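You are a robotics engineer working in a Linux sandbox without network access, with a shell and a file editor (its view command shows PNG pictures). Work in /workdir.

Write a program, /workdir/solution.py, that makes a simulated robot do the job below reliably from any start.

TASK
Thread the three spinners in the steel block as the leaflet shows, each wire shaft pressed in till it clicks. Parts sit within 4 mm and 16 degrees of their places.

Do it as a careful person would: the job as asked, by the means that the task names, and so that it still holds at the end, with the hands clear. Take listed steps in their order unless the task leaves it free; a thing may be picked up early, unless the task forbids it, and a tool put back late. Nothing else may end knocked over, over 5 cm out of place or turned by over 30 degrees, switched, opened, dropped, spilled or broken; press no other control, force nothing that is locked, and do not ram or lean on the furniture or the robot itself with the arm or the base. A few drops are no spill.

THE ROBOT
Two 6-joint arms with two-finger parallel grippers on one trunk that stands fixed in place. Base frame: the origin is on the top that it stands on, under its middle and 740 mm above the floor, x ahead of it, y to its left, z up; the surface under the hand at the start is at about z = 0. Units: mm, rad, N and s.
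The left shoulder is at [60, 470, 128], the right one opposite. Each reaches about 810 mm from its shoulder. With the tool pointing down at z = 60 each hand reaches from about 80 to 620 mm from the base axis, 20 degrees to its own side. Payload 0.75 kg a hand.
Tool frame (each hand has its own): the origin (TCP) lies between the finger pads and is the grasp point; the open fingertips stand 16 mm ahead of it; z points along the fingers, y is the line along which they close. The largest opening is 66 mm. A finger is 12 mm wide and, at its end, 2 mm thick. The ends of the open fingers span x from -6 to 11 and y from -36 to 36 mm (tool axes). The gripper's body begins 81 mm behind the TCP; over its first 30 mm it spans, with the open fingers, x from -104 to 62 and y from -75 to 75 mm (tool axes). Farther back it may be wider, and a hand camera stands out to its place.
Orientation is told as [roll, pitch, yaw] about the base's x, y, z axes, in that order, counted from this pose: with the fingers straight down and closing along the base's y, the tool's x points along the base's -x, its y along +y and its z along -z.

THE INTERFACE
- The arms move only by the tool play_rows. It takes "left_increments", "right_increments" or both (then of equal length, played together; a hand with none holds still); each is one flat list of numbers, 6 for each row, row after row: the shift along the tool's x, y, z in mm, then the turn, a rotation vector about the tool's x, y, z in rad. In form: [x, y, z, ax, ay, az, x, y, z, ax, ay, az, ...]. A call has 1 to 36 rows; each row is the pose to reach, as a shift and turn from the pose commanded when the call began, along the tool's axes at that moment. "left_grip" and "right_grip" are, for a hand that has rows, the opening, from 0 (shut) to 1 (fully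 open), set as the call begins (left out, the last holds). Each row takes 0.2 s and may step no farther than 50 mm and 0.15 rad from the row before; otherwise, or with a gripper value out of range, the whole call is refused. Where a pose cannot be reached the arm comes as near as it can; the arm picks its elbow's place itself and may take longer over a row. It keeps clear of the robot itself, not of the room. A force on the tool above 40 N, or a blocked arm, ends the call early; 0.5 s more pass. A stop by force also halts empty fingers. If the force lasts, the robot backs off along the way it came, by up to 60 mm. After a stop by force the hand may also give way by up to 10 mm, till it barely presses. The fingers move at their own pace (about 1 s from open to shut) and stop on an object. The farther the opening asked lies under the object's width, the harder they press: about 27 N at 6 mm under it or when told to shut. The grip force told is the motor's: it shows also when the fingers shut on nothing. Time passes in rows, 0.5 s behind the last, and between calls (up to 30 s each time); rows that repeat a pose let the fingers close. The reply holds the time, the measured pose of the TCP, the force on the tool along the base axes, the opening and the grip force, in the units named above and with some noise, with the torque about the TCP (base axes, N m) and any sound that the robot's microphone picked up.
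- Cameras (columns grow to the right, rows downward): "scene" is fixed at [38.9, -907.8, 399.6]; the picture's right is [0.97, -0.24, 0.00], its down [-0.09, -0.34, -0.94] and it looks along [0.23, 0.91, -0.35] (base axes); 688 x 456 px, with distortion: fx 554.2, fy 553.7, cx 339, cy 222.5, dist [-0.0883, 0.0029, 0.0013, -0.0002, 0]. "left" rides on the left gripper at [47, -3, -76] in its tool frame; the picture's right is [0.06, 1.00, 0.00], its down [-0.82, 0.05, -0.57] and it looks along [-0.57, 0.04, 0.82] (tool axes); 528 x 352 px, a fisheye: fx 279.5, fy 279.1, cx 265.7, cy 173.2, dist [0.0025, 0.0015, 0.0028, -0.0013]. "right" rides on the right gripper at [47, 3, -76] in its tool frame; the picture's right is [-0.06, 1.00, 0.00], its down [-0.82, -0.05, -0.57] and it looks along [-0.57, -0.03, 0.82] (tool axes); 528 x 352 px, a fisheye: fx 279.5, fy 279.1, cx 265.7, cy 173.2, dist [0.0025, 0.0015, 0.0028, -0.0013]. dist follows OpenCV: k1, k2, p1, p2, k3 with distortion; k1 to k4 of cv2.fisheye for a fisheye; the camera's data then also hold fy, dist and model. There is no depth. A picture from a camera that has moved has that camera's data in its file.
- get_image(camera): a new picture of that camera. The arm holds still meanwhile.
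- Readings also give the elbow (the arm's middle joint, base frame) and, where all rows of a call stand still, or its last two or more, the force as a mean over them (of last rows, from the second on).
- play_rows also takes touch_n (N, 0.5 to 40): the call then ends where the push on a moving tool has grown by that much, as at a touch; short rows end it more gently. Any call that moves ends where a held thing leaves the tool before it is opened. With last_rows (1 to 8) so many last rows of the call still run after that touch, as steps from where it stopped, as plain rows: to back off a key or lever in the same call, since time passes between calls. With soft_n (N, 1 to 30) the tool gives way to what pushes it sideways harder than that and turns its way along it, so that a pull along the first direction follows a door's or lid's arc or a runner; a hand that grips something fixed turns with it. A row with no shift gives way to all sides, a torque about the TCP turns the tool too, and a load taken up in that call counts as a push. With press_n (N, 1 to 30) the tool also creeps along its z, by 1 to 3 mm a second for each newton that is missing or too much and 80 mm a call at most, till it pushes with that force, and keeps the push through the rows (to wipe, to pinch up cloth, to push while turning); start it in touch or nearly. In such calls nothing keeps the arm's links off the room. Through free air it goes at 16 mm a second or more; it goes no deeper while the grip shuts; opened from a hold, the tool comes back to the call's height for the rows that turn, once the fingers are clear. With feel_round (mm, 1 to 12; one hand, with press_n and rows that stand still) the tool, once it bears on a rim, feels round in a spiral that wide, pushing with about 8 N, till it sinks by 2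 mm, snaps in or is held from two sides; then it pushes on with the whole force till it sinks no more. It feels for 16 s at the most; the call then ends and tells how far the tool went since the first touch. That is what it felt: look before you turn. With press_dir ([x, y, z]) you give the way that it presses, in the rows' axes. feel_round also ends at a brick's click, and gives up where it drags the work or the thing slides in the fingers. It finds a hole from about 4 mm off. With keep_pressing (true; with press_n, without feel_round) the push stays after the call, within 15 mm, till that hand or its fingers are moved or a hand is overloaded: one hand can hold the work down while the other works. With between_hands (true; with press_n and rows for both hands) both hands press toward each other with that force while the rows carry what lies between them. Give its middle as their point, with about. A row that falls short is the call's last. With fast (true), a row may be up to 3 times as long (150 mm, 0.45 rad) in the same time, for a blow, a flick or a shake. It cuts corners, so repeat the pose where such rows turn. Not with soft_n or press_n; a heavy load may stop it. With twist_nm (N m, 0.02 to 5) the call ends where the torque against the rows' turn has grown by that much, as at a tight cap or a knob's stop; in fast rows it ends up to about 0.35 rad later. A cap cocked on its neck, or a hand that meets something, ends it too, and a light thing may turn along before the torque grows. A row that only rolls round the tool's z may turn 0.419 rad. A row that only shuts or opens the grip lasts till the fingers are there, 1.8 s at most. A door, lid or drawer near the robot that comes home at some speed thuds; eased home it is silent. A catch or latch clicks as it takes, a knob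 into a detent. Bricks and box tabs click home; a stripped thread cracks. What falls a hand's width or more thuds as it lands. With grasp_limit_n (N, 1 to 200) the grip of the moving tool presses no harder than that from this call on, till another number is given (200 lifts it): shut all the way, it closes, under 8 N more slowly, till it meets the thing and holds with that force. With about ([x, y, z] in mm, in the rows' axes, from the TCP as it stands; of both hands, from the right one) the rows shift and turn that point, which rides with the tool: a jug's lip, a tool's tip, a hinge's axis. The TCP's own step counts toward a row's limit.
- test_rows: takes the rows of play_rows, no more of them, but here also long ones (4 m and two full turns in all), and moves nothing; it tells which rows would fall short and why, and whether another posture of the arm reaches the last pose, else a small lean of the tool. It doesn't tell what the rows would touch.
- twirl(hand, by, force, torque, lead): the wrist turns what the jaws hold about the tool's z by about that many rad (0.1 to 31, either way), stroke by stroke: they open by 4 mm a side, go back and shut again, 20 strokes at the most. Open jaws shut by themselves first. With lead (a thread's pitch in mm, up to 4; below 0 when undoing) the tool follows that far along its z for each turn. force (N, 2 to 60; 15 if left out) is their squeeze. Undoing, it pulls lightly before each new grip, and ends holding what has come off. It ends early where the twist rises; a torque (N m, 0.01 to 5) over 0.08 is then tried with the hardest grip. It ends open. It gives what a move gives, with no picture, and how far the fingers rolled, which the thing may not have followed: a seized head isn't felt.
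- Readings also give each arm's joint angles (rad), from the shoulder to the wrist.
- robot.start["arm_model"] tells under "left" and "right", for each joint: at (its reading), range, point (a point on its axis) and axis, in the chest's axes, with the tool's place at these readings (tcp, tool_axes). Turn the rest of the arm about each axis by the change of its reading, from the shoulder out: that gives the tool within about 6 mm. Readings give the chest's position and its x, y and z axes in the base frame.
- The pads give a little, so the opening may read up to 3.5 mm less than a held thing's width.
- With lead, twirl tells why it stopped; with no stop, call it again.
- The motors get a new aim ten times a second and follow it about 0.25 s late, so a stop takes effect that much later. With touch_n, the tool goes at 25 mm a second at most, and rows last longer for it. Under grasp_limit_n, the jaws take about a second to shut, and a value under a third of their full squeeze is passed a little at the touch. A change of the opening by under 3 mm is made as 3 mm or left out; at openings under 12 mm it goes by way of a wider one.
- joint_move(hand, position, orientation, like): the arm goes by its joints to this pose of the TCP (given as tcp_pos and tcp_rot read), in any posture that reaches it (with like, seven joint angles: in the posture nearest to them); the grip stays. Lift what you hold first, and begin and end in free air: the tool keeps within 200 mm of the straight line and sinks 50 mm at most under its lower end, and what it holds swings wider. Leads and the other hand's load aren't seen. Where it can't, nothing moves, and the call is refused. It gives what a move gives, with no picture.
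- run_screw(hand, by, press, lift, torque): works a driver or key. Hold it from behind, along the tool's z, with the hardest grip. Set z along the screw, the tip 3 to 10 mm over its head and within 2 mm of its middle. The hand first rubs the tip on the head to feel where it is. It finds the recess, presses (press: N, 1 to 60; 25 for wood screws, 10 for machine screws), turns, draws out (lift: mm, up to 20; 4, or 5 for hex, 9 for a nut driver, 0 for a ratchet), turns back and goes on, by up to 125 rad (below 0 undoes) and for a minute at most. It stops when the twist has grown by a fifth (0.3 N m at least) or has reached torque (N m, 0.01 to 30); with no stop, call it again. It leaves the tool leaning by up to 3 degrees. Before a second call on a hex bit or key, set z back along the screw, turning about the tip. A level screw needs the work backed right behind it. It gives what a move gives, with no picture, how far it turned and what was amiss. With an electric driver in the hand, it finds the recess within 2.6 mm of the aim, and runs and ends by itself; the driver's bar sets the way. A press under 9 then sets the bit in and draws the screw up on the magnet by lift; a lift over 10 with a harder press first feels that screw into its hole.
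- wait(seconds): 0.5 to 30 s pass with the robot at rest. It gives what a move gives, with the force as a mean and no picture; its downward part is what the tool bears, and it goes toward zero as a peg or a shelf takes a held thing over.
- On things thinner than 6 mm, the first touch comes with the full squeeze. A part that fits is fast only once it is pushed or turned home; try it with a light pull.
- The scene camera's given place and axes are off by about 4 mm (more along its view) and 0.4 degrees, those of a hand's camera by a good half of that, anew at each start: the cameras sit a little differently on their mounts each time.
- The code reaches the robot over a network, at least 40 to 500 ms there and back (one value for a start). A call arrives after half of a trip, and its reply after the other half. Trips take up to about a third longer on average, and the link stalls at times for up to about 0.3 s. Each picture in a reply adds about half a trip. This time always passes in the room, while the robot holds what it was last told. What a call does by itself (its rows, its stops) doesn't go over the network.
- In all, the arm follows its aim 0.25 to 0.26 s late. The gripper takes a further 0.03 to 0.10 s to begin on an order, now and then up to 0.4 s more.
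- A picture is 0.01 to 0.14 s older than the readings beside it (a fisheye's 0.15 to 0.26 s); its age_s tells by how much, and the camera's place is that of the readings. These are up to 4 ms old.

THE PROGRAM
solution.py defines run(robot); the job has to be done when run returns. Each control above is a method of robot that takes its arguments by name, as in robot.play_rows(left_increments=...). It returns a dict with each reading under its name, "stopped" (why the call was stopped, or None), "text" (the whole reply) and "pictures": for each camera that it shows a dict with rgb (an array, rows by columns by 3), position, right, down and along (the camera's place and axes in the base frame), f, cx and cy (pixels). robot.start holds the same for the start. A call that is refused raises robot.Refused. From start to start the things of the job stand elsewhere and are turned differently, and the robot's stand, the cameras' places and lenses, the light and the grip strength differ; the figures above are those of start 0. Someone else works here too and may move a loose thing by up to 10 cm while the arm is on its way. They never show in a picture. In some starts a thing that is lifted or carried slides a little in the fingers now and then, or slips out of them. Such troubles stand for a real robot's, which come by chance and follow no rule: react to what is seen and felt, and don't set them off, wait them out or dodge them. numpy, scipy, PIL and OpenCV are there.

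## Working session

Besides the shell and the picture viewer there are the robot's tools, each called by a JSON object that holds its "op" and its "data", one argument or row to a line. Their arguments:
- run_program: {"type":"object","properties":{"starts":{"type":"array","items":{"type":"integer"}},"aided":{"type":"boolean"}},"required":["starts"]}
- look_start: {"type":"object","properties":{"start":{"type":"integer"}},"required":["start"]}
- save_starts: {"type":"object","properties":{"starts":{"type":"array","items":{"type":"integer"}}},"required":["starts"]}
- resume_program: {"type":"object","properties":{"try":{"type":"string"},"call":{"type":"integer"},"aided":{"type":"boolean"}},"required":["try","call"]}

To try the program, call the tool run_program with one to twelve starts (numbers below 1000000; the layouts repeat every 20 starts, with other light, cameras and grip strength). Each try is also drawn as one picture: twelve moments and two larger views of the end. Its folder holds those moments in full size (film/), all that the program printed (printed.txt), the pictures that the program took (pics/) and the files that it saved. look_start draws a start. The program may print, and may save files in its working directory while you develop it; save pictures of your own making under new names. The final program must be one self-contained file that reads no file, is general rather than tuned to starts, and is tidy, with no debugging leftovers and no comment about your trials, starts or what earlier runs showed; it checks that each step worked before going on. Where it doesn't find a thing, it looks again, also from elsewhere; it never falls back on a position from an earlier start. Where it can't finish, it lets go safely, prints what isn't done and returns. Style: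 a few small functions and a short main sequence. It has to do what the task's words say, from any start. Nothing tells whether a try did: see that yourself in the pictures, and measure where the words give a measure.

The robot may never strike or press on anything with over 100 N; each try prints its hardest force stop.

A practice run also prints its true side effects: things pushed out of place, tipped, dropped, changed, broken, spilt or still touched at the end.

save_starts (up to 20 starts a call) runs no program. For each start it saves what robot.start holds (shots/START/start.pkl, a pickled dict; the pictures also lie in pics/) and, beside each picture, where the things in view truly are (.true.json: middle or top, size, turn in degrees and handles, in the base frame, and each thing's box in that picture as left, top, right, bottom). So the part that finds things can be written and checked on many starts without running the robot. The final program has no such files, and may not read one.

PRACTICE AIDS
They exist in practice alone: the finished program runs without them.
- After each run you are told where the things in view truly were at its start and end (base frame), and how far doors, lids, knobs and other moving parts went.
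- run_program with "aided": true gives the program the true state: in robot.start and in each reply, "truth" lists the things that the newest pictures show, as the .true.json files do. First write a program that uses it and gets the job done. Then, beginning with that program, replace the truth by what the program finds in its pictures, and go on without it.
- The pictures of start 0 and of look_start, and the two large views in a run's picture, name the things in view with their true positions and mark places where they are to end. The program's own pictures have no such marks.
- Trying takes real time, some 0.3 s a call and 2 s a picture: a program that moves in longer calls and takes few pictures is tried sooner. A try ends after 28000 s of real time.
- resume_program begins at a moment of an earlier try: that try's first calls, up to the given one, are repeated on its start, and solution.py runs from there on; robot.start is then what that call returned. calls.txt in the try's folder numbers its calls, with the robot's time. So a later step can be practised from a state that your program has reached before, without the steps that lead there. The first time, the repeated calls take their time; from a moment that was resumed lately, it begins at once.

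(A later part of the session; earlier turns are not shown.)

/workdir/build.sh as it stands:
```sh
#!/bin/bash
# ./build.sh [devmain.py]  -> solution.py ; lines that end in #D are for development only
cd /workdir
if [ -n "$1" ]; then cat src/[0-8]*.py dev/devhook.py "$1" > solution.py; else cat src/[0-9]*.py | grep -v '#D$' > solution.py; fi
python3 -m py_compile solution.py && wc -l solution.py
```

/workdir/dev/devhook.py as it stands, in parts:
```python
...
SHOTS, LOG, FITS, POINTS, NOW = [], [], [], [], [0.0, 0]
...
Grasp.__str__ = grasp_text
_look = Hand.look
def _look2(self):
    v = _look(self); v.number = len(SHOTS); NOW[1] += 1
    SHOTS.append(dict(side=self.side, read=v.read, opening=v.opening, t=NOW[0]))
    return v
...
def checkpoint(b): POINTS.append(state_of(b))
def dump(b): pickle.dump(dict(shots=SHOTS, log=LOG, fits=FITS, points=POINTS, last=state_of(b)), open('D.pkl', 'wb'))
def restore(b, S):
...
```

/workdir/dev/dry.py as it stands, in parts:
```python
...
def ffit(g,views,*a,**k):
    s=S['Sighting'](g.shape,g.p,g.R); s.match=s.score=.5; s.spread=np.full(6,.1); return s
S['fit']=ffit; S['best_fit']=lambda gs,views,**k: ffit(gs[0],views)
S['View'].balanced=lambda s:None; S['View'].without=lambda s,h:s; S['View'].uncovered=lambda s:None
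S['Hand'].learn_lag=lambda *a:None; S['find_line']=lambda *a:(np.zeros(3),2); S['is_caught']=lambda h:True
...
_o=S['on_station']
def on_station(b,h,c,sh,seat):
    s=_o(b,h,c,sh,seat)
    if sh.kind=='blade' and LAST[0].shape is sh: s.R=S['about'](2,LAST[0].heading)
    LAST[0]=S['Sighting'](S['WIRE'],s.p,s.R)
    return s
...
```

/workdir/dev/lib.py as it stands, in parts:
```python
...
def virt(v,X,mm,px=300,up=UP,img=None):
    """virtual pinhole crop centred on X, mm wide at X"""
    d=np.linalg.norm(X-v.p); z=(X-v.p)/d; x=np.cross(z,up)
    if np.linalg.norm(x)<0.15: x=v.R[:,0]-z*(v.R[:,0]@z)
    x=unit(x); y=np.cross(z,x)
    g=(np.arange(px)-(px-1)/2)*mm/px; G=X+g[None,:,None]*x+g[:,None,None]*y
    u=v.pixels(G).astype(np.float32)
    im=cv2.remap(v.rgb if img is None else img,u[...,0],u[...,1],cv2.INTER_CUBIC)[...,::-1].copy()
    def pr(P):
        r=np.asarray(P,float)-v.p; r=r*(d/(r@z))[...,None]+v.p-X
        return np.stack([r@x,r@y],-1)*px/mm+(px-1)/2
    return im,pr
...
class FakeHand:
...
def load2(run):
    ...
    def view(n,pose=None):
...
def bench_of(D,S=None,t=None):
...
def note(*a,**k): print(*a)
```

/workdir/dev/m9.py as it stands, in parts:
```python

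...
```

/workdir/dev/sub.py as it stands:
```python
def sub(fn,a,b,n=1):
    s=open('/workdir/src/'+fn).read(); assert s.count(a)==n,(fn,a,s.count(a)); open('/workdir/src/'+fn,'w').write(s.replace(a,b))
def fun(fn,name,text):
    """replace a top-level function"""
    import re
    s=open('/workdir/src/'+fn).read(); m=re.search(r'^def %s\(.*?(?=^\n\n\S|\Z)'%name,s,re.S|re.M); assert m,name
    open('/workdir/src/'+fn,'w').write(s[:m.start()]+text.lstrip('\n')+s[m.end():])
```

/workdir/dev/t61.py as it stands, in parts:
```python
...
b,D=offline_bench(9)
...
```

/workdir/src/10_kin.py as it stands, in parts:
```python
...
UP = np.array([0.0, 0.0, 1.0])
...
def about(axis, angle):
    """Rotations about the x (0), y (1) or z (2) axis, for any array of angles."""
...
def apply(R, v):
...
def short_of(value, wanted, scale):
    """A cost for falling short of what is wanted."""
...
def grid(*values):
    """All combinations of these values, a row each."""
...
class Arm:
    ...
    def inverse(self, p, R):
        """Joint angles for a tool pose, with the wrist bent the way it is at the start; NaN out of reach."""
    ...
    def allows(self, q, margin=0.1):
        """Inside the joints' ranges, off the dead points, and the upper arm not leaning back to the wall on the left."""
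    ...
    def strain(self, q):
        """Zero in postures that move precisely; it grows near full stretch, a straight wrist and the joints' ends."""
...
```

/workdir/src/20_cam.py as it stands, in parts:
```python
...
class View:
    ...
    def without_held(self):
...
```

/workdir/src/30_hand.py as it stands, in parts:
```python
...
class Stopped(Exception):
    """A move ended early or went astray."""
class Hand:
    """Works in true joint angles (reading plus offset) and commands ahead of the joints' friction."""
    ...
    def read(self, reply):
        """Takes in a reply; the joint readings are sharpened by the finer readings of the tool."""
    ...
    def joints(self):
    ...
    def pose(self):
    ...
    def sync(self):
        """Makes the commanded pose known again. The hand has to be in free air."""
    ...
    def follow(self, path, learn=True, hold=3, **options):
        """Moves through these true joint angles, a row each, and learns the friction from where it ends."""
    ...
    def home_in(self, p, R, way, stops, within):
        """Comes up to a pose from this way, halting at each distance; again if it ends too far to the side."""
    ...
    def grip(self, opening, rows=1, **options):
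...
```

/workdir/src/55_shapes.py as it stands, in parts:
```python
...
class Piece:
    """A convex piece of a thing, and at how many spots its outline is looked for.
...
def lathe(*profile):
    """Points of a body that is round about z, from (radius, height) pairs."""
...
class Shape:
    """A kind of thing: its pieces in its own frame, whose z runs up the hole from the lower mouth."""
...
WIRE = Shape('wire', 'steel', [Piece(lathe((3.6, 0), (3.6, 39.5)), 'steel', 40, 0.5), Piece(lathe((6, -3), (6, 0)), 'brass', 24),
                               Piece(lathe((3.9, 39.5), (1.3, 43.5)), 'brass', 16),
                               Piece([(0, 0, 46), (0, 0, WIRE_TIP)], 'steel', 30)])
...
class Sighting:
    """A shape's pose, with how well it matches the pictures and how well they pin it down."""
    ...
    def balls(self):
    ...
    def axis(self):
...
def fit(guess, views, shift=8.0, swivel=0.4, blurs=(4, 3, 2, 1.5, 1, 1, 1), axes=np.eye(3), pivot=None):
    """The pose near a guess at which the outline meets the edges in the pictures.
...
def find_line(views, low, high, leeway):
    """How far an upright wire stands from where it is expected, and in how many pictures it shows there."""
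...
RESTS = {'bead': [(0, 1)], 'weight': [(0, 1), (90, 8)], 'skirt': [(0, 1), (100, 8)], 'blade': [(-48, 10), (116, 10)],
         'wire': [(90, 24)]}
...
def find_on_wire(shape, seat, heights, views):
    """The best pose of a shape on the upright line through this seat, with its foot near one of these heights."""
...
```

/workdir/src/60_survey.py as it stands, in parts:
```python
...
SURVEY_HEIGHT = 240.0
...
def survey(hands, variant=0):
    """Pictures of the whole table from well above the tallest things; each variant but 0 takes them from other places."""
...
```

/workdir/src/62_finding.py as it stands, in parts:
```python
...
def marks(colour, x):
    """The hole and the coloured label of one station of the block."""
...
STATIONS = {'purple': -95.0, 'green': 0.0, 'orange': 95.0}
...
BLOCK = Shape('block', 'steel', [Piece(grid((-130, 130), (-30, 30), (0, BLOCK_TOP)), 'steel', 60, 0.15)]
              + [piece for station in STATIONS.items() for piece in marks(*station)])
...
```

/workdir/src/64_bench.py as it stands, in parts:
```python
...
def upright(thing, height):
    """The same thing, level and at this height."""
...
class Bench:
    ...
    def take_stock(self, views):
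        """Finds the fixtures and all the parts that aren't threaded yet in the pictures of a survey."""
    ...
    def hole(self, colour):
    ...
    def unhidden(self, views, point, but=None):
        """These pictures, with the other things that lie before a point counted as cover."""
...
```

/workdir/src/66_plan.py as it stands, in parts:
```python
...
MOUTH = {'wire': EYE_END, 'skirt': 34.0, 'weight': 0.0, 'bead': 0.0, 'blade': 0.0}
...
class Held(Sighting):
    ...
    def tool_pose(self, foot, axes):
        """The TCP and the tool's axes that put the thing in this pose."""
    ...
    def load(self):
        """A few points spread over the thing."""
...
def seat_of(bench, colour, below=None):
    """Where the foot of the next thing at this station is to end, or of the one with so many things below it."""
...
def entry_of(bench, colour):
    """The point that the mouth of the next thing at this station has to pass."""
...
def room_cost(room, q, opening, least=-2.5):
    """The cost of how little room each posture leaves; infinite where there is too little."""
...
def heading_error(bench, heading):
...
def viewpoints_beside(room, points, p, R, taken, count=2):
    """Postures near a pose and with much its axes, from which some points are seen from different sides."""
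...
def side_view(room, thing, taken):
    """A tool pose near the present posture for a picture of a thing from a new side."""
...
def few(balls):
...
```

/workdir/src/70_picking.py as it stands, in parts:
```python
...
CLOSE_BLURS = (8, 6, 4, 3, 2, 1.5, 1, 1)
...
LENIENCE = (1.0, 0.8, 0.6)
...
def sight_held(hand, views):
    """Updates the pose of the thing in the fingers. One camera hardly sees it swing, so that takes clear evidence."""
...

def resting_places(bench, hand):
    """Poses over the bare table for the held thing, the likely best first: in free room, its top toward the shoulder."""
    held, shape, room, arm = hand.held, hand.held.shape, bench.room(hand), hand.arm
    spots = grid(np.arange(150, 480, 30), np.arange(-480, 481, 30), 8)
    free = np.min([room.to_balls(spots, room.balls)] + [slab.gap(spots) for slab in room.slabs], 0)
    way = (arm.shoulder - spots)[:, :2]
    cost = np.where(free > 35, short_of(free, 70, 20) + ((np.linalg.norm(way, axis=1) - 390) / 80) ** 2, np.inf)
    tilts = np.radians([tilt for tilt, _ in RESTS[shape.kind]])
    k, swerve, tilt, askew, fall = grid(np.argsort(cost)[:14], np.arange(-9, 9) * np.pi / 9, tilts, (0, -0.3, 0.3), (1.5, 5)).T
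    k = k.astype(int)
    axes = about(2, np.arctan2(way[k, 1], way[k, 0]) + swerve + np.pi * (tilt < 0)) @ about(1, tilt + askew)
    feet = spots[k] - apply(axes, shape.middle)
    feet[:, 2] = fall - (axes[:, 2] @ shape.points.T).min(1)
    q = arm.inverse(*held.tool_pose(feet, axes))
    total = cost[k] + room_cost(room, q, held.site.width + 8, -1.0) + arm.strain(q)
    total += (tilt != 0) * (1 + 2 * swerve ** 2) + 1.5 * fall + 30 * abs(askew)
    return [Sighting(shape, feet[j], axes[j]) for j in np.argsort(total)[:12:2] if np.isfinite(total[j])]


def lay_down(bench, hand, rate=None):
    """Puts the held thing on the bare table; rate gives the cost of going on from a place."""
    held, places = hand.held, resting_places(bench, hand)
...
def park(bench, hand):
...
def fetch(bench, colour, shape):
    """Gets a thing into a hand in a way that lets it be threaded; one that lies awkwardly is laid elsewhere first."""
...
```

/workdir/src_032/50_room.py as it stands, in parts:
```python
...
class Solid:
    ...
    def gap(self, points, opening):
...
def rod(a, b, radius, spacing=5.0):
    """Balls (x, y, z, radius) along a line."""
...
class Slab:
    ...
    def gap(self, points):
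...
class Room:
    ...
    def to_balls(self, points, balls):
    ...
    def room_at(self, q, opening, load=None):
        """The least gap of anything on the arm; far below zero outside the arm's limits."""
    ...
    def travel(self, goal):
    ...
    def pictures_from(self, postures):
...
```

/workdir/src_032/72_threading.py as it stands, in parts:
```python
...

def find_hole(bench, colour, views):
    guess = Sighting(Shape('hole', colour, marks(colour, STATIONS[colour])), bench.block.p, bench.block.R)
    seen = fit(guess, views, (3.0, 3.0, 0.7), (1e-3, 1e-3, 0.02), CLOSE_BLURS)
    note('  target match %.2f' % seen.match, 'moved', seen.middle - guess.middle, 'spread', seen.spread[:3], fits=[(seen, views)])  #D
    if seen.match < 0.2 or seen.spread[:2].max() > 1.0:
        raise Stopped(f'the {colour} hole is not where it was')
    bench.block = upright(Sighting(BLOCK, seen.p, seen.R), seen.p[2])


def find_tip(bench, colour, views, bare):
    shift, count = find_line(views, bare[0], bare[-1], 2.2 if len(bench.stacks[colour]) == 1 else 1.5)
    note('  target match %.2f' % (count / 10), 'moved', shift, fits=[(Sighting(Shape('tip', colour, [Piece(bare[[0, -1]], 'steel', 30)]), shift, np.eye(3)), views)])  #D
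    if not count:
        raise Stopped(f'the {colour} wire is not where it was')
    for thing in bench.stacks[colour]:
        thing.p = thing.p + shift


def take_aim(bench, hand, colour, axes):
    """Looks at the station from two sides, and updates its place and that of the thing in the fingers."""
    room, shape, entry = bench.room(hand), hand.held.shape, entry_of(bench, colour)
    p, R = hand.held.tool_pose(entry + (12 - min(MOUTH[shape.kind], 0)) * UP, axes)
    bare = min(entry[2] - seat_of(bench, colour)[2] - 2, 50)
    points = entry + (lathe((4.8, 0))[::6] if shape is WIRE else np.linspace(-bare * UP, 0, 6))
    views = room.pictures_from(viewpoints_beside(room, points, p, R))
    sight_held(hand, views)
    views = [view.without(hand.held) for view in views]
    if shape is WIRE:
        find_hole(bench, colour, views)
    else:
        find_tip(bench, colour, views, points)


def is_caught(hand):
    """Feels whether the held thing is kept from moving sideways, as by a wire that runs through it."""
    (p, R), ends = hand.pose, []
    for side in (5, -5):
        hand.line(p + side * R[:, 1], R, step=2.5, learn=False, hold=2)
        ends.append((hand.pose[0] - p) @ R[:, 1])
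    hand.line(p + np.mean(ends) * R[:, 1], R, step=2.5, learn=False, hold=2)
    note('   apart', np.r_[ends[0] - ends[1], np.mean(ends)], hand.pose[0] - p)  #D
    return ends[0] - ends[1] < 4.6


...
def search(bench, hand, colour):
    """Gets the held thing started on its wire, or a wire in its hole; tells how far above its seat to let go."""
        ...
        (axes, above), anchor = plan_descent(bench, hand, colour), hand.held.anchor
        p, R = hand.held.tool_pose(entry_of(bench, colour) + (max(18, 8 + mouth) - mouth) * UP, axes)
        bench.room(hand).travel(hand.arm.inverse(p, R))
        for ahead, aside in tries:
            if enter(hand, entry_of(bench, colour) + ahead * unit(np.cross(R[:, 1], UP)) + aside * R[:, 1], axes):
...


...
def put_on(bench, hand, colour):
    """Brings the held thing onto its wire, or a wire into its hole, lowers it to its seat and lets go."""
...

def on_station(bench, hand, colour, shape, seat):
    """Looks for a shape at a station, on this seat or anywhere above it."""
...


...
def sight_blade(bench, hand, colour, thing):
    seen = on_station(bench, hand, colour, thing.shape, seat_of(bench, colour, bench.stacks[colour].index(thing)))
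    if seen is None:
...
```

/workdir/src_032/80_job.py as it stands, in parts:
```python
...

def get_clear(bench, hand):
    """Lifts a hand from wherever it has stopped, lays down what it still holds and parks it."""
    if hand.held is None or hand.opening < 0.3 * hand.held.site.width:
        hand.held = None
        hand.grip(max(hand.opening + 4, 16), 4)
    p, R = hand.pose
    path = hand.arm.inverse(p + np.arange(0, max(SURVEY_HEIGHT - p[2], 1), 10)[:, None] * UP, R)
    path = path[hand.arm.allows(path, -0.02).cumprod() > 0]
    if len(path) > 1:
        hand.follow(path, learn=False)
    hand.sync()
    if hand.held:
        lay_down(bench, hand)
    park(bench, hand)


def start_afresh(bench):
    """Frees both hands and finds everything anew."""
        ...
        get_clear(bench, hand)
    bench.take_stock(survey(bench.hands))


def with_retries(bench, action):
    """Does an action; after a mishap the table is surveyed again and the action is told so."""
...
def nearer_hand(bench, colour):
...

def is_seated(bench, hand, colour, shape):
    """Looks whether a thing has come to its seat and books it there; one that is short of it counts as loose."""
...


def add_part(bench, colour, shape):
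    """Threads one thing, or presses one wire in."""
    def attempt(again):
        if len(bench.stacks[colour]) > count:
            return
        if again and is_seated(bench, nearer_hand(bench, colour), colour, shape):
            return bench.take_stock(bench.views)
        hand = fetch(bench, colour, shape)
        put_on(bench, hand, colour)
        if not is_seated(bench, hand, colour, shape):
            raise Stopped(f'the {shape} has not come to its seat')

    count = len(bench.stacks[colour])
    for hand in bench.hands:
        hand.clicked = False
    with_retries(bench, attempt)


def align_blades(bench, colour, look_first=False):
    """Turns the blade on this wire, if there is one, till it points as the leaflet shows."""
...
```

```bash
cd /workdir; python3 - <<'E'
import json,glob,collections
for s in range(20):
    T={}
    for f in glob.glob(f'shots/{s}/pics/*.true.json'):
        d=json.load(open(f)); d=d if isinstance(d,list) else d.get('things',d)
        for t in d:
            if 'weight' in t['name'] or 'skirt' in t['name']: T[(t['name'].split()[-1][0],tuple(t.get('centre',t.get('top'))))]=t.get('tilt')
    print(s,[(k[0],v,k[1][2]) for k,v in sorted(T.items())])
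E
```

```text
0 [('s', 71, 23.0), ('s', 0, 36.0), ('s', 0, 36.0), ('w', 0, 25.0), ('w', 90, 7.0), ('w', 0, 13.0)]
1 [('s', 8, 38.0), ('s', 0, 36.0), ('s', 0, 36.0), ('w', 0, 25.0), ('w', 0, 25.0), ('w', 0, 25.0)]
2 [('s', 0, 36.0), ('s', 0, 36.0), ('s', 102, 12.0), ('w', 0, 25.0), ('w', 0, 25.0), ('w', 0, 25.0)]
3 [('s', 0, 36.0), ('s', 0, 36.0), ('s', 102, 12.0), ('w', 0, 25.0), ('w', 0, 25.0), ('w', 90, 7.0)]
4 [('s', 0, 36.0), ('s', 102, 12.0), ('s', 0, 36.0), ('w', 0, 25.0), ('w', 0, 25.0), ('w', 90, 7.0)]
5 [('s', 0, 36.0), ('s', 102, 12.0), ('s', 0, 36.0), ('w', 0, 25.0), ('w', 0, 13.0), ('w', 0, 13.0)]
6 [('s', 0, 36.0), ('s', 102, 12.0), ('s', 0, 41.0), ('w', 0, 25.0), ('w', 0, 13.0), ('w', 90, 7.0)]
7 [('s', 0, 36.0), ('s', 102, 12.0), ('s', 0, 36.0), ('w', 0, 25.0), ('w', 0, 25.0), ('w', 90, 7.0)]
8 [('s', 0, 36.0), ('s', 0, 36.0), ('s', 0, 36.0), ('w', 0, 25.0), ('w', 0, 25.0), ('w', 90, 7.0)]
9 [('s', 0, 36.0), ('s', 0, 41.0), ('s', 102, 12.0), ('w', 0, 25.0), ('w', 90, 7.0), ('w', 0, 25.0)]
10 [('s', 0, 36.0), ('s', 102, 12.0), ('s', 0, 36.0), ('w', 0, 25.0), ('w', 0, 25.0), ('w', 0, 25.0)]
11 [('s', 102, 12.0), ('s', 0, 36.0), ('s', 102, 12.0), ('w', 0, 25.0), ('w', 0, 25.0), ('w', 0, 13.0)]
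12 [('s', 0, 36.0), ('s', 0, 36.0), ('s', 0, 36.0), ('w', 0, 25.0), ('w', 0, 25.0), ('w', 90, 7.0)]
13 [('s', 0, 36.0), ('s', 0, 41.0), ('s', 102, 12.0), ('w', 0, 25.0), ('w', 0, 25.0), ('w', 0, 25.0)]
14 [('s', 0, 36.0), ('s', 0, 36.0), ('s', 102, 12.0), ('w', 90, 7.0), ('w', 0, 25.0), ('w', 0, 25.0)]
15 [('s', 8, 38.0), ('s', 0, 41.0), ('s', 0, 36.0), ('w', 0, 25.0), ('w', 0, 13.0), ('w', 0, 25.0)]
16 [('s', 102, 12.0), ('s', 0, 36.0), ('s', 0, 41.0), ('w', 0, 30.0), ('w', 0, 25.0), ('w', 90, 7.0)]
17 [('s', 102, 12.0), ('s', 0, 36.0), ('s', 0, 36.0), ('w', 0, 25.0), ('w', 0, 25.0), ('w', 0, 25.0)]
18 [('s', 0, 36.0), ('s', 0, 36.0), ('s', 0, 36.0), ('w', 0, 25.0), ('w', 90, 7.0), ('w', 0, 25.0)]
19 [('s', 0, 36.0), ('s', 0, 36.0), ('s', 0, 36.0), ('w', 0, 25.0), ('w', 0, 13.0), ('w', 0, 25.0)]
```

```bash
cd /workdir/dev; export OPENBLAS_NUM_THREADS=1; python3 - <<'E'
from sub import *
P='70_picking.py'
fun(P,'resting_places','''
def resting_places(bench, hand):
    """Poses over the bare table for the held thing, the likely best first: in free room, its top toward the shoulder."""
    held, shape, room, arm = hand.held, hand.held.shape, bench.room(hand), hand.arm
    spots = grid(np.arange(150, 480, 30), np.arange(-480, 481, 30), 8)
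    free = np.min([room.to_balls(spots, room.balls)] + [slab.gap(spots) for slab in room.slabs], 0)
    way = (arm.shoulder - spots)[:, :2]
    cost = np.where(free > 35, short_of(free, 70, 20) + ((np.linalg.norm(way, axis=1) - 390) / 80) ** 2, np.inf)
    cost += short_of(420, abs(spots[:, :2]).max(1), 30)
    tilts = np.radians([tilt for tilt, _ in RESTS[shape.kind]])
    askews = (0, -0.3, 0.3, -0.8, 0.8, -1.5, 1.5)
    k, swerve, tilt, askew, fall = grid(np.argsort(cost)[:14], np.arange(-9, 9) * np.pi / 9, tilts, askews, (1.5, 5)).T
    k = k.astype(int)
    axes = about(2, np.arctan2(way[k, 1], way[k, 0]) + swerve + np.pi * (tilt < 0)) @ about(1, tilt + askew)
    feet = spots[k] - apply(axes, shape.middle)
    feet[:, 2] = fall - (axes[:, 2] @ shape.points.T).min(1)
    q = arm.inverse(*held.tool_pose(feet, axes))
    total = cost[k] + room_cost(room, q, held.site.width + 8, -1.0) + arm.strain(q)
    total += (tilt != 0) * (1 + 2 * swerve ** 2) + 1.5 * fall + 30 * abs(askew)
    return [Sighting(shape, feet[j], axes[j]) for j in np.argsort(total)[:12:2] if np.isfinite(total[j])]
''')
P='72_threading.py'
fun(P,'find_hole','''
def find_hole(bench, colour, views):
    """Updates the block's place from close pictures of one hole; tells whether they show it."""
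    guess = Sighting(Shape('hole', colour, marks(colour, STATIONS[colour])), bench.block.p, bench.block.R)
    seen = fit(guess, views, (3.0, 3.0, 0.7), (1e-3, 1e-3, 0.02), CLOSE_BLURS)
    note('  target match %.2f' % seen.match, 'moved', seen.middle - guess.middle, 'spread', seen.spread[:3], fits=[(seen, views)])  #D
    found = seen.match > 0.2 and seen.spread[:2].max() < 1.0
    if found:
        bench.block = upright(Sighting(BLOCK, seen.p, seen.R), seen.p[2])
    return found
''')
fun(P,'find_tip','''
def find_tip(bench, colour, views, bare):
    """Updates a wire's place from close pictures of its bare end; tells whether they show it."""
    shift, count = find_line(views, bare[0], bare[-1], 2.2 if len(bench.stacks[colour]) == 1 else 1.5)
    note('  target match %.2f' % (count / 10), 'moved', shift, fits=[(Sighting(Shape('tip', colour, [Piece(bare[[0, -1]], 'steel', 30)]), shift, np.eye(3)), views)])  #D
    for thing in bench.stacks[colour] if count > 1 else ():
        thing.p = thing.p + shift
    return count > 1
''')
fun(P,'take_aim','''
def take_aim(bench, hand, colour, axes):
    """Looks at the station from several sides, and updates its place and that of the thing in the fingers."""
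    room, shape, entry, views = bench.room(hand), hand.held.shape, entry_of(bench, colour), []
    p, R = hand.held.tool_pose(entry + (12 - min(MOUTH[shape.kind], 0)) * UP, axes)
    bare = min(entry[2] - seat_of(bench, colour)[2] - 2, 50)
    points = entry + (lathe((4.8, 0))[::6] if shape is WIRE else np.linspace(-bare * UP, 0, 6))
    for count in (2 if shape is WIRE else 3, 2, 2):
        views += room.pictures_from(viewpoints_beside(room, points, p, R, views, count))
        sight_held(hand, views[-count:])
        past = [view.without_held() for view in views]
        if find_hole(bench, colour, past) if shape is WIRE else find_tip(bench, colour, past, points):
            return
    raise Stopped(f'the {colour} station is not where it was')
''')
sub(P,"ends[0] - ends[1] < 4.6","ends[0] - ends[1] < 7.4")
sub(P,"""(max(18, 8 + mouth) - mouth) * UP, axes)
        bench.room(hand).travel(hand.arm.inverse(p, R))
""","""(max(18, 14 + mouth) - mouth) * UP, axes)
        bench.room(hand).travel(hand.arm.inverse(p + 6 * (mouth > 0) * UP, R))
        if mouth > 0:
            hand.home_in(p, R, UP, (4, 0), 2.0)
""")
fun(P,'on_station','''
def on_station(bench, hand, colour, shape, seat, but=None, lenient=True):
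    """Looks for a shape at a station, on this seat or anywhere above it; from more sides while in doubt."""
    views, top = [], seat[2] if shape is WIRE else entry_of(bench, colour)[2] - MOUTH[shape.kind]
    turns = about(2, np.radians(np.arange(0, 360, 30 if shape.kind == 'blade' else 360)) - heading_error(bench, 0.0))
    for share, highest in zip(LENIENCE if lenient else (1.2, 1.1), (seat[2], top, top)):
        heights, room = np.arange(seat[2], highest + 5, 6), bench.room(hand)
        spot = Sighting(shape, seat + min(heights.mean() - seat[2], 15) * UP, turns[0])
        room.balls = np.vstack([room.balls, rod(spot.p, np.r_[seat[:2], top + 5], 6)] + [Sighting(shape, seat, R).balls[::3] for R in turns])
        for q in viewpoints_beside(room, few(spot.balls), *side_view(room, spot, views), views):
            clear = room.room_at(hand.joints[None], hand.opening)[0] > 10
            views += (room if clear else bench.room(hand)).pictures_from([q])
        seen = find_on_wire(shape, seat, heights, bench.unhidden(views, spot.middle, but))
        note('  on station score %.2f match %.2f' % (seen.score, seen.match), 'off', seen.p - seat, 'tilt %.1f' % np.degrees(np.arccos(min(seen.axis[2], 1))), 'heading %.1f' % np.degrees(heading_error(bench, seen.heading)), fits=[(seen, views)])  #D
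        if seen.score > share * shape.sure_score and np.linalg.norm((seen.p - seat)[:2]) < 4:
            return seen
    return None
''')
sub(P,"bench.stacks[colour].index(thing)))","bench.stacks[colour].index(thing)), but=thing)")
P='80_job.py'
fun(P,'get_clear','''
def get_clear(bench, hand):
    """Lifts a hand from wherever it has stopped, lays down what it still holds and parks it."""
    if hand.held is None or hand.opening < 0.3 * hand.held.site.width:
        hand.held = None
        hand.grip(max(hand.opening + 4, 16), 4)
    (p, R), top = hand.pose, SURVEY_HEIGHT + (20 if hand.held else 0)
    for _ in range(2):
        path = hand.arm.inverse(np.c_[grid(p[0], p[1], np.arange(hand.pose[0][2], top, 10))], R)
        path = path[hand.arm.allows(path, -0.02).cumprod() > 0]
        if len(path) > 1:
            hand.follow(path, learn=False)
    hand.sync()
    if hand.held:
        lay_down(bench, hand)
    park(bench, hand)
''')
sub(P,"np.c_[grid(p[0], p[1], np.arange(hand.pose[0][2], top, 10))]","grid(p[0], p[1], np.arange(hand.pose[0][2], top, 10))")
sub(P,"    bench.take_stock(survey(bench.hands))","    bench.surveys += 1\n    bench.take_stock(survey(bench.hands, bench.surveys))")
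fun(P,'is_seated','''
def is_seated(bench, hand, colour, shape, lenient):
    """Looks whether a thing has come to its seat and books it there; one that is short of it counts as loose."""
    seat = seat_of(bench, colour)
    seen = on_station(bench, hand, colour, shape, seat, lenient=lenient)
    seated = seen and seen.p[2] < seat[2] + 3.5 and (shape is not WIRE or any(h.clicked for h in bench.hands))
    if seen:
        (bench.stacks[colour] if seated else bench.loose).append(upright(seen, seen.p[2]) if shape is WIRE else seen)
    park(bench, hand)
    return seated
''')
fun(P,'add_part','''
def add_part(bench, colour, shape):
    """Threads one thing, or presses one wire in."""
    def attempt(again):
        nonlocal brought
        if len(bench.stacks[colour]) > count:
            return
        if brought and is_seated(bench, nearer_hand(bench, colour), colour, shape, lenient=False):
            return bench.take_stock(bench.views)
        hand, brought = fetch(bench, colour, shape), True
        put_on(bench, hand, colour)
        if not is_seated(bench, hand, colour, shape, lenient=True):
            raise Stopped(f'the {shape} has not come to its seat')

    count, brought = len(bench.stacks[colour]), False
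    for hand in bench.hands:
        hand.clicked = False
    with_retries(bench, attempt)
''')
E
grep -n "on station" ../runs/032_*/log.txt | awk '{print $6}' | sort -n | awk '{a[NR]=$1} END {for(i=1;i<=NR;i+=12) printf "%s ",a[i]; print ""}'
python3 - <<'E'
import re,glob,collections
S=collections.defaultdict(list)
for f in glob.glob('/workdir/runs/032_*/log.txt'):
    cur=None;prev=''
    for l in open(f):
        if '=====' in l: cur=' '.join(l.split()[3:5])
        if 'on station' in l and 'seated' in prev: S[cur].append(float(l.split()[4]))
        prev=l
for k,v in S.items(): print(k,sorted(v)[:9],len(v))
E
```

```text
0.00 0.00 0.00 0.00 0.00 0.01 0.02 0.06 0.12 0.16 0.22 0.27 0.30 0.32 0.38 0.43 0.46 0.49 0.50 0.52 0.55 0.58 0.61 0.65 0.70 
purple skirt [0.36, 0.44, 0.45, 0.47, 0.47, 0.48, 0.49, 0.5, 0.52] 12
green skirt [0.46, 0.48, 0.49, 0.5, 0.51, 0.53, 0.53, 0.55, 0.55] 12
orange skirt [0.35, 0.36, 0.38, 0.42, 0.42, 0.42, 0.42, 0.44, 0.44] 12
brass weight [0.47, 0.49, 0.5, 0.5, 0.52, 0.52, 0.54, 0.54, 0.56] 31
steel wire [0.16] 1
black bead [0.38, 0.4, 0.44, 0.47, 0.47, 0.48, 0.5, 0.52] 8
yellow bead [0.28, 0.34, 0.37, 0.38, 0.47, 0.5, 0.52, 0.52] 8
white bead [0.06, 0.08, 0.09, 0.13, 0.15, 0.16, 0.18, 0.19, 0.2] 14
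gold blade [0.3, 0.43, 0.43, 0.46, 0.48, 0.5, 0.53, 0.54, 0.56] 13
purple bead [0.63, 0.63, 0.69, 0.7, 0.71, 0.72] 6
red bead [0.6, 0.62, 0.64, 0.65, 0.65, 0.66, 0.67, 0.68, 0.7] 11
silver blade [0.11, 0.12, 0.15, 0.18, 0.2, 0.26, 0.28] 7
```

```bash
cd /workdir/dev; export OPENBLAS_NUM_THREADS=1; python3 - <<'E'
from sub import *
sub('80_job.py',"""    if seen:
        (bench.stacks""","""    if seen:
        bench.loose = [thing for thing in bench.loose if np.linalg.norm((thing.p - seat)[:2]) > 12]
        (bench.stacks""")
E
cat > t62.py <<'E'
"""on-station rescoring with the present code on run-032 pictures (first two views, positives only)"""
from lib import *
import collections,re
S=collections.defaultdict(list)
for run in sorted(glob.glob('/workdir/runs/032_start*')):
    D=load2(os.path.basename(run)); b=bench_of(D); prev=''
    for l in open(run+'/log.txt'):
        if 'on station' in l and ('seated' in prev or 'push' in prev or 'heard' in prev):
            k=int(re.findall(r'#(\d+)',l)[0]); s,vs=D['fitted'](k)
            c=min(STATIONS,key=lambda c:np.linalg.norm((b.hole(c)-s.p)[:2])); off=np.array(re.search(r'off \[(.*?)\]',l)[1].split(),float); seat=s.p-off
            full=b.stacks; loose=b.loose; b.loose=[]; b.stacks={c:[t for t in full[c] if t.p[2]<seat[2]-5 or t.shape is WIRE]}
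            f=find_on_wire(s.shape,seat,[seat[2]],b.unhidden(vs,seat+s.shape.middle*UP)); b.stacks=full
            S[str(s.shape)].append((round(f.score,2),round((f.p-seat)[2],1)))
        prev=l
for k,v in S.items(): print(k,sorted(v)[:7],len(v))
E
python3 t62.py 2>&1 | sed 's/np.float64//g; s/np.float32//g'
```

```text
steel wire [((0.15), (0.2)), ((0.21), (0.8)), ((0.23), (0.3)), ((0.24), (-0.3)), ((0.24), (0.2)), ((0.25), (-0.0)), ((0.25), (0.2))] 36
orange skirt [((0.34), (-1.0)), ((0.37), (0.4)), ((0.41), (-0.4)), ((0.41), (0.9)), ((0.41), (1.2)), ((0.41), (1.6)), ((0.43), (1.6))] 12
green skirt [((0.47), (0.3)), ((0.47), (1.3)), ((0.48), (0.9)), ((0.51), (-0.1)), ((0.51), (1.5)), ((0.53), (0.7)), ((0.53), (1.7))] 12
purple skirt [((0.36), (1.2)), ((0.43), (0.3)), ((0.46), (0.7)), ((0.47), (0.1)), ((0.47), (1.8)), ((0.48), (1.2)), ((0.48), (1.4))] 12
brass weight [((0.47), (1.7)), ((0.49), (0.6)), ((0.5), (0.8)), ((0.5), (1.4)), ((0.52), (0.6)), ((0.53), (0.9)), ((0.55), (0.6))] 31
black bead [((0.36), (-0.3)), ((0.4), (-0.3)), ((0.42), (-0.3)), ((0.42), (1.4)), ((0.45), (0.5)), ((0.5), (0.5)), ((0.5), (0.9))] 8
yellow bead [((0.32), (0.3)), ((0.34), (0.5)), ((0.4), (1.0)), ((0.4), (1.8)), ((0.47), (0.6)), ((0.54), (0.6)), ((0.54), (1.8))] 8
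white bead [((0.5), (2.1)), ((0.52), (1.6)), ((0.55), (0.8)), ((0.55), (2.1)), ((0.56), (0.8)), ((0.56), (1.4)), ((0.57), (0.0))] 14
gold blade [((0.5), (-0.2)), ((0.5), (0.5)), ((0.52), (-0.9)), ((0.52), (-0.3)), ((0.52), (0.7)), ((0.52), (0.8)), ((0.54), (-0.4))] 13
purple bead [((0.59), (0.9)), ((0.59), (1.8)), ((0.66), (1.6)), ((0.67), (-0.2)), ((0.67), (1.3)), ((0.7), (1.2))] 6
red bead [((0.62), (1.9)), ((0.62), (2.4)), ((0.64), (1.3)), ((0.66), (0.4)), ((0.67), (1.2)), ((0.67), (1.4)), ((0.69), (0.5))] 11
silver blade [((0.33), (0.5)), ((0.5), (-0.2)), ((0.5), (0.5)), ((0.51), (0.9)), ((0.52), (0.9)), ((0.57), (6.4)), ((0.63), (0.9))] 7
```

```bash
cd /workdir/dev; export OPENBLAS_NUM_THREADS=1; python3 - <<'E'
from sub import *
sub('80_job.py',"""    seated = seen and seen.p[2] < seat[2] + 3.5 and (shape is not WIRE or any(h.clicked for h in bench.hands))
""","""    seated = seen and seen.p[2] < seat[2] + (3.3 if shape.kind == 'blade' else 4.5)
    seated = seated and (shape is not WIRE or any(h.clicked for h in bench.hands))
""")
s=open('dry.py').read()
s=s.replace("S['View'].without=lambda s,h:s;","S['View'].without=lambda s,h,m=0:s; S['has_come_along']=lambda *a:False; S['identify']=lambda sh,p,v:None;")
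s=s.replace("def on_station(b,h,c,sh,seat):\n    s=_o(b,h,c,sh,seat)","def on_station(b,h,c,sh,seat,*a,**k):\n    s=_o(b,h,c,sh,seat,*a,**k)")
s=s.replace("S['best_fit']=lambda gs,views,**k: ffit(gs[0],views)","S['best_fit']=lambda gs,views,**k: ffit(gs[len(gs)//2-1 if len(gs)==10 and gs[-1] is None else 0],views)")
open('dry.py','w').write(s)
s=open('summ.py').read().replace('>4.6','>7.4'); open('summ.py','w').write(s)
E
cd ..; ./build.sh dev/m9.py; cd dev; (timeout 550 python3 dry.py 0 2 4 > /tmp/d0.txt 2>&1 &  timeout 550 python3 dry.py 1 3 10 > /tmp/d1.txt 2>&1; wait); cut -c1-250 /tmp/d0.txt /tmp/d1.txt | tail -30
```

```text
2171 solution.py
0 163s calls 704 pics 198 t 1676
2 158s calls 701 pics 197 t 1642
4 138s calls 674 pics 191 t 1631
1 102s calls 637 pics 184 t 1481
3 129s calls 653 pics 188 t 1551
10 145s calls 704 pics 197 t 1655
```

```bash
cd /workdir; python3 - <<'E'
s=open('dev/devhook.py').read()
if 'TRUTH' not in s:
    s=s.replace("""    v = _look(self); v.number""","""    get = self.robot.get_image
    def spy(**k):
        r = get(**k); TRUTH[len(SHOTS)] = r.get('truth'); return r
    class Proxy:
        get_image = staticmethod(spy)
    robot, self.robot = self.robot, Proxy
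    try: v = _look(self)
    finally: self.robot = robot
    v.number""").replace("_look = Hand.look","TRUTH = {}\n_look = Hand.look").replace("points=POINTS,","points=POINTS, truth=TRUTH,")
    open('dev/devhook.py','w').write(s)
E
./build.sh dev/m9.py; cp -r src src_033
```

```text
2180 solution.py
```

{"op": "run_program", "data": {
  "starts": [112,114,115,116,118,119,102,110,104,105,107,108],
  "aided": true
}}

```text
start 112: the simulator could not run this start; take another

start 114: the simulator could not run this start; take another

start 115: the simulator could not run this start; take another

start 116: the simulator could not run this start; take another

start 118: the simulator could not run this start; take another

start 119: the simulator could not run this start; take another

start 102: the simulator could not run this start; take another

start 110: the simulator could not run this start; take another

start 104: the simulator could not run this start; take another

start 105: the simulator could not run this start; take another

start 107: the simulator could not run this start; take another

start 108: the simulator could not run this start; take another
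```

```bash
cd /workdir; ls -lt runs | head -5; ls runs/033* 2>/dev/null | head -30; df -h /workdir /tmp | cat; du -sh runs shots; free -m
```

```text
total 240
drwxr-xr-x 4 agent agent 4096 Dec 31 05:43 032_start6
drwxr-xr-x 4 agent agent 4096 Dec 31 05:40 032_start14
drwxr-xr-x 4 agent agent 4096 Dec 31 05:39 032_start17
drwxr-xr-x 4 agent agent 4096 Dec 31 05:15 032_start18
Filesystem      Size  Used Avail Use% Mounted on
/dev/vda        252G  3.9G   78G   5% /
/dev/vda        252G  3.9G   78G   5% /
2.3G	runs
82M	shots
               total        used        free      shared  buff/cache   available
Mem:            3984         349        3530          13         349        3635
Swap:              0           0           0
```

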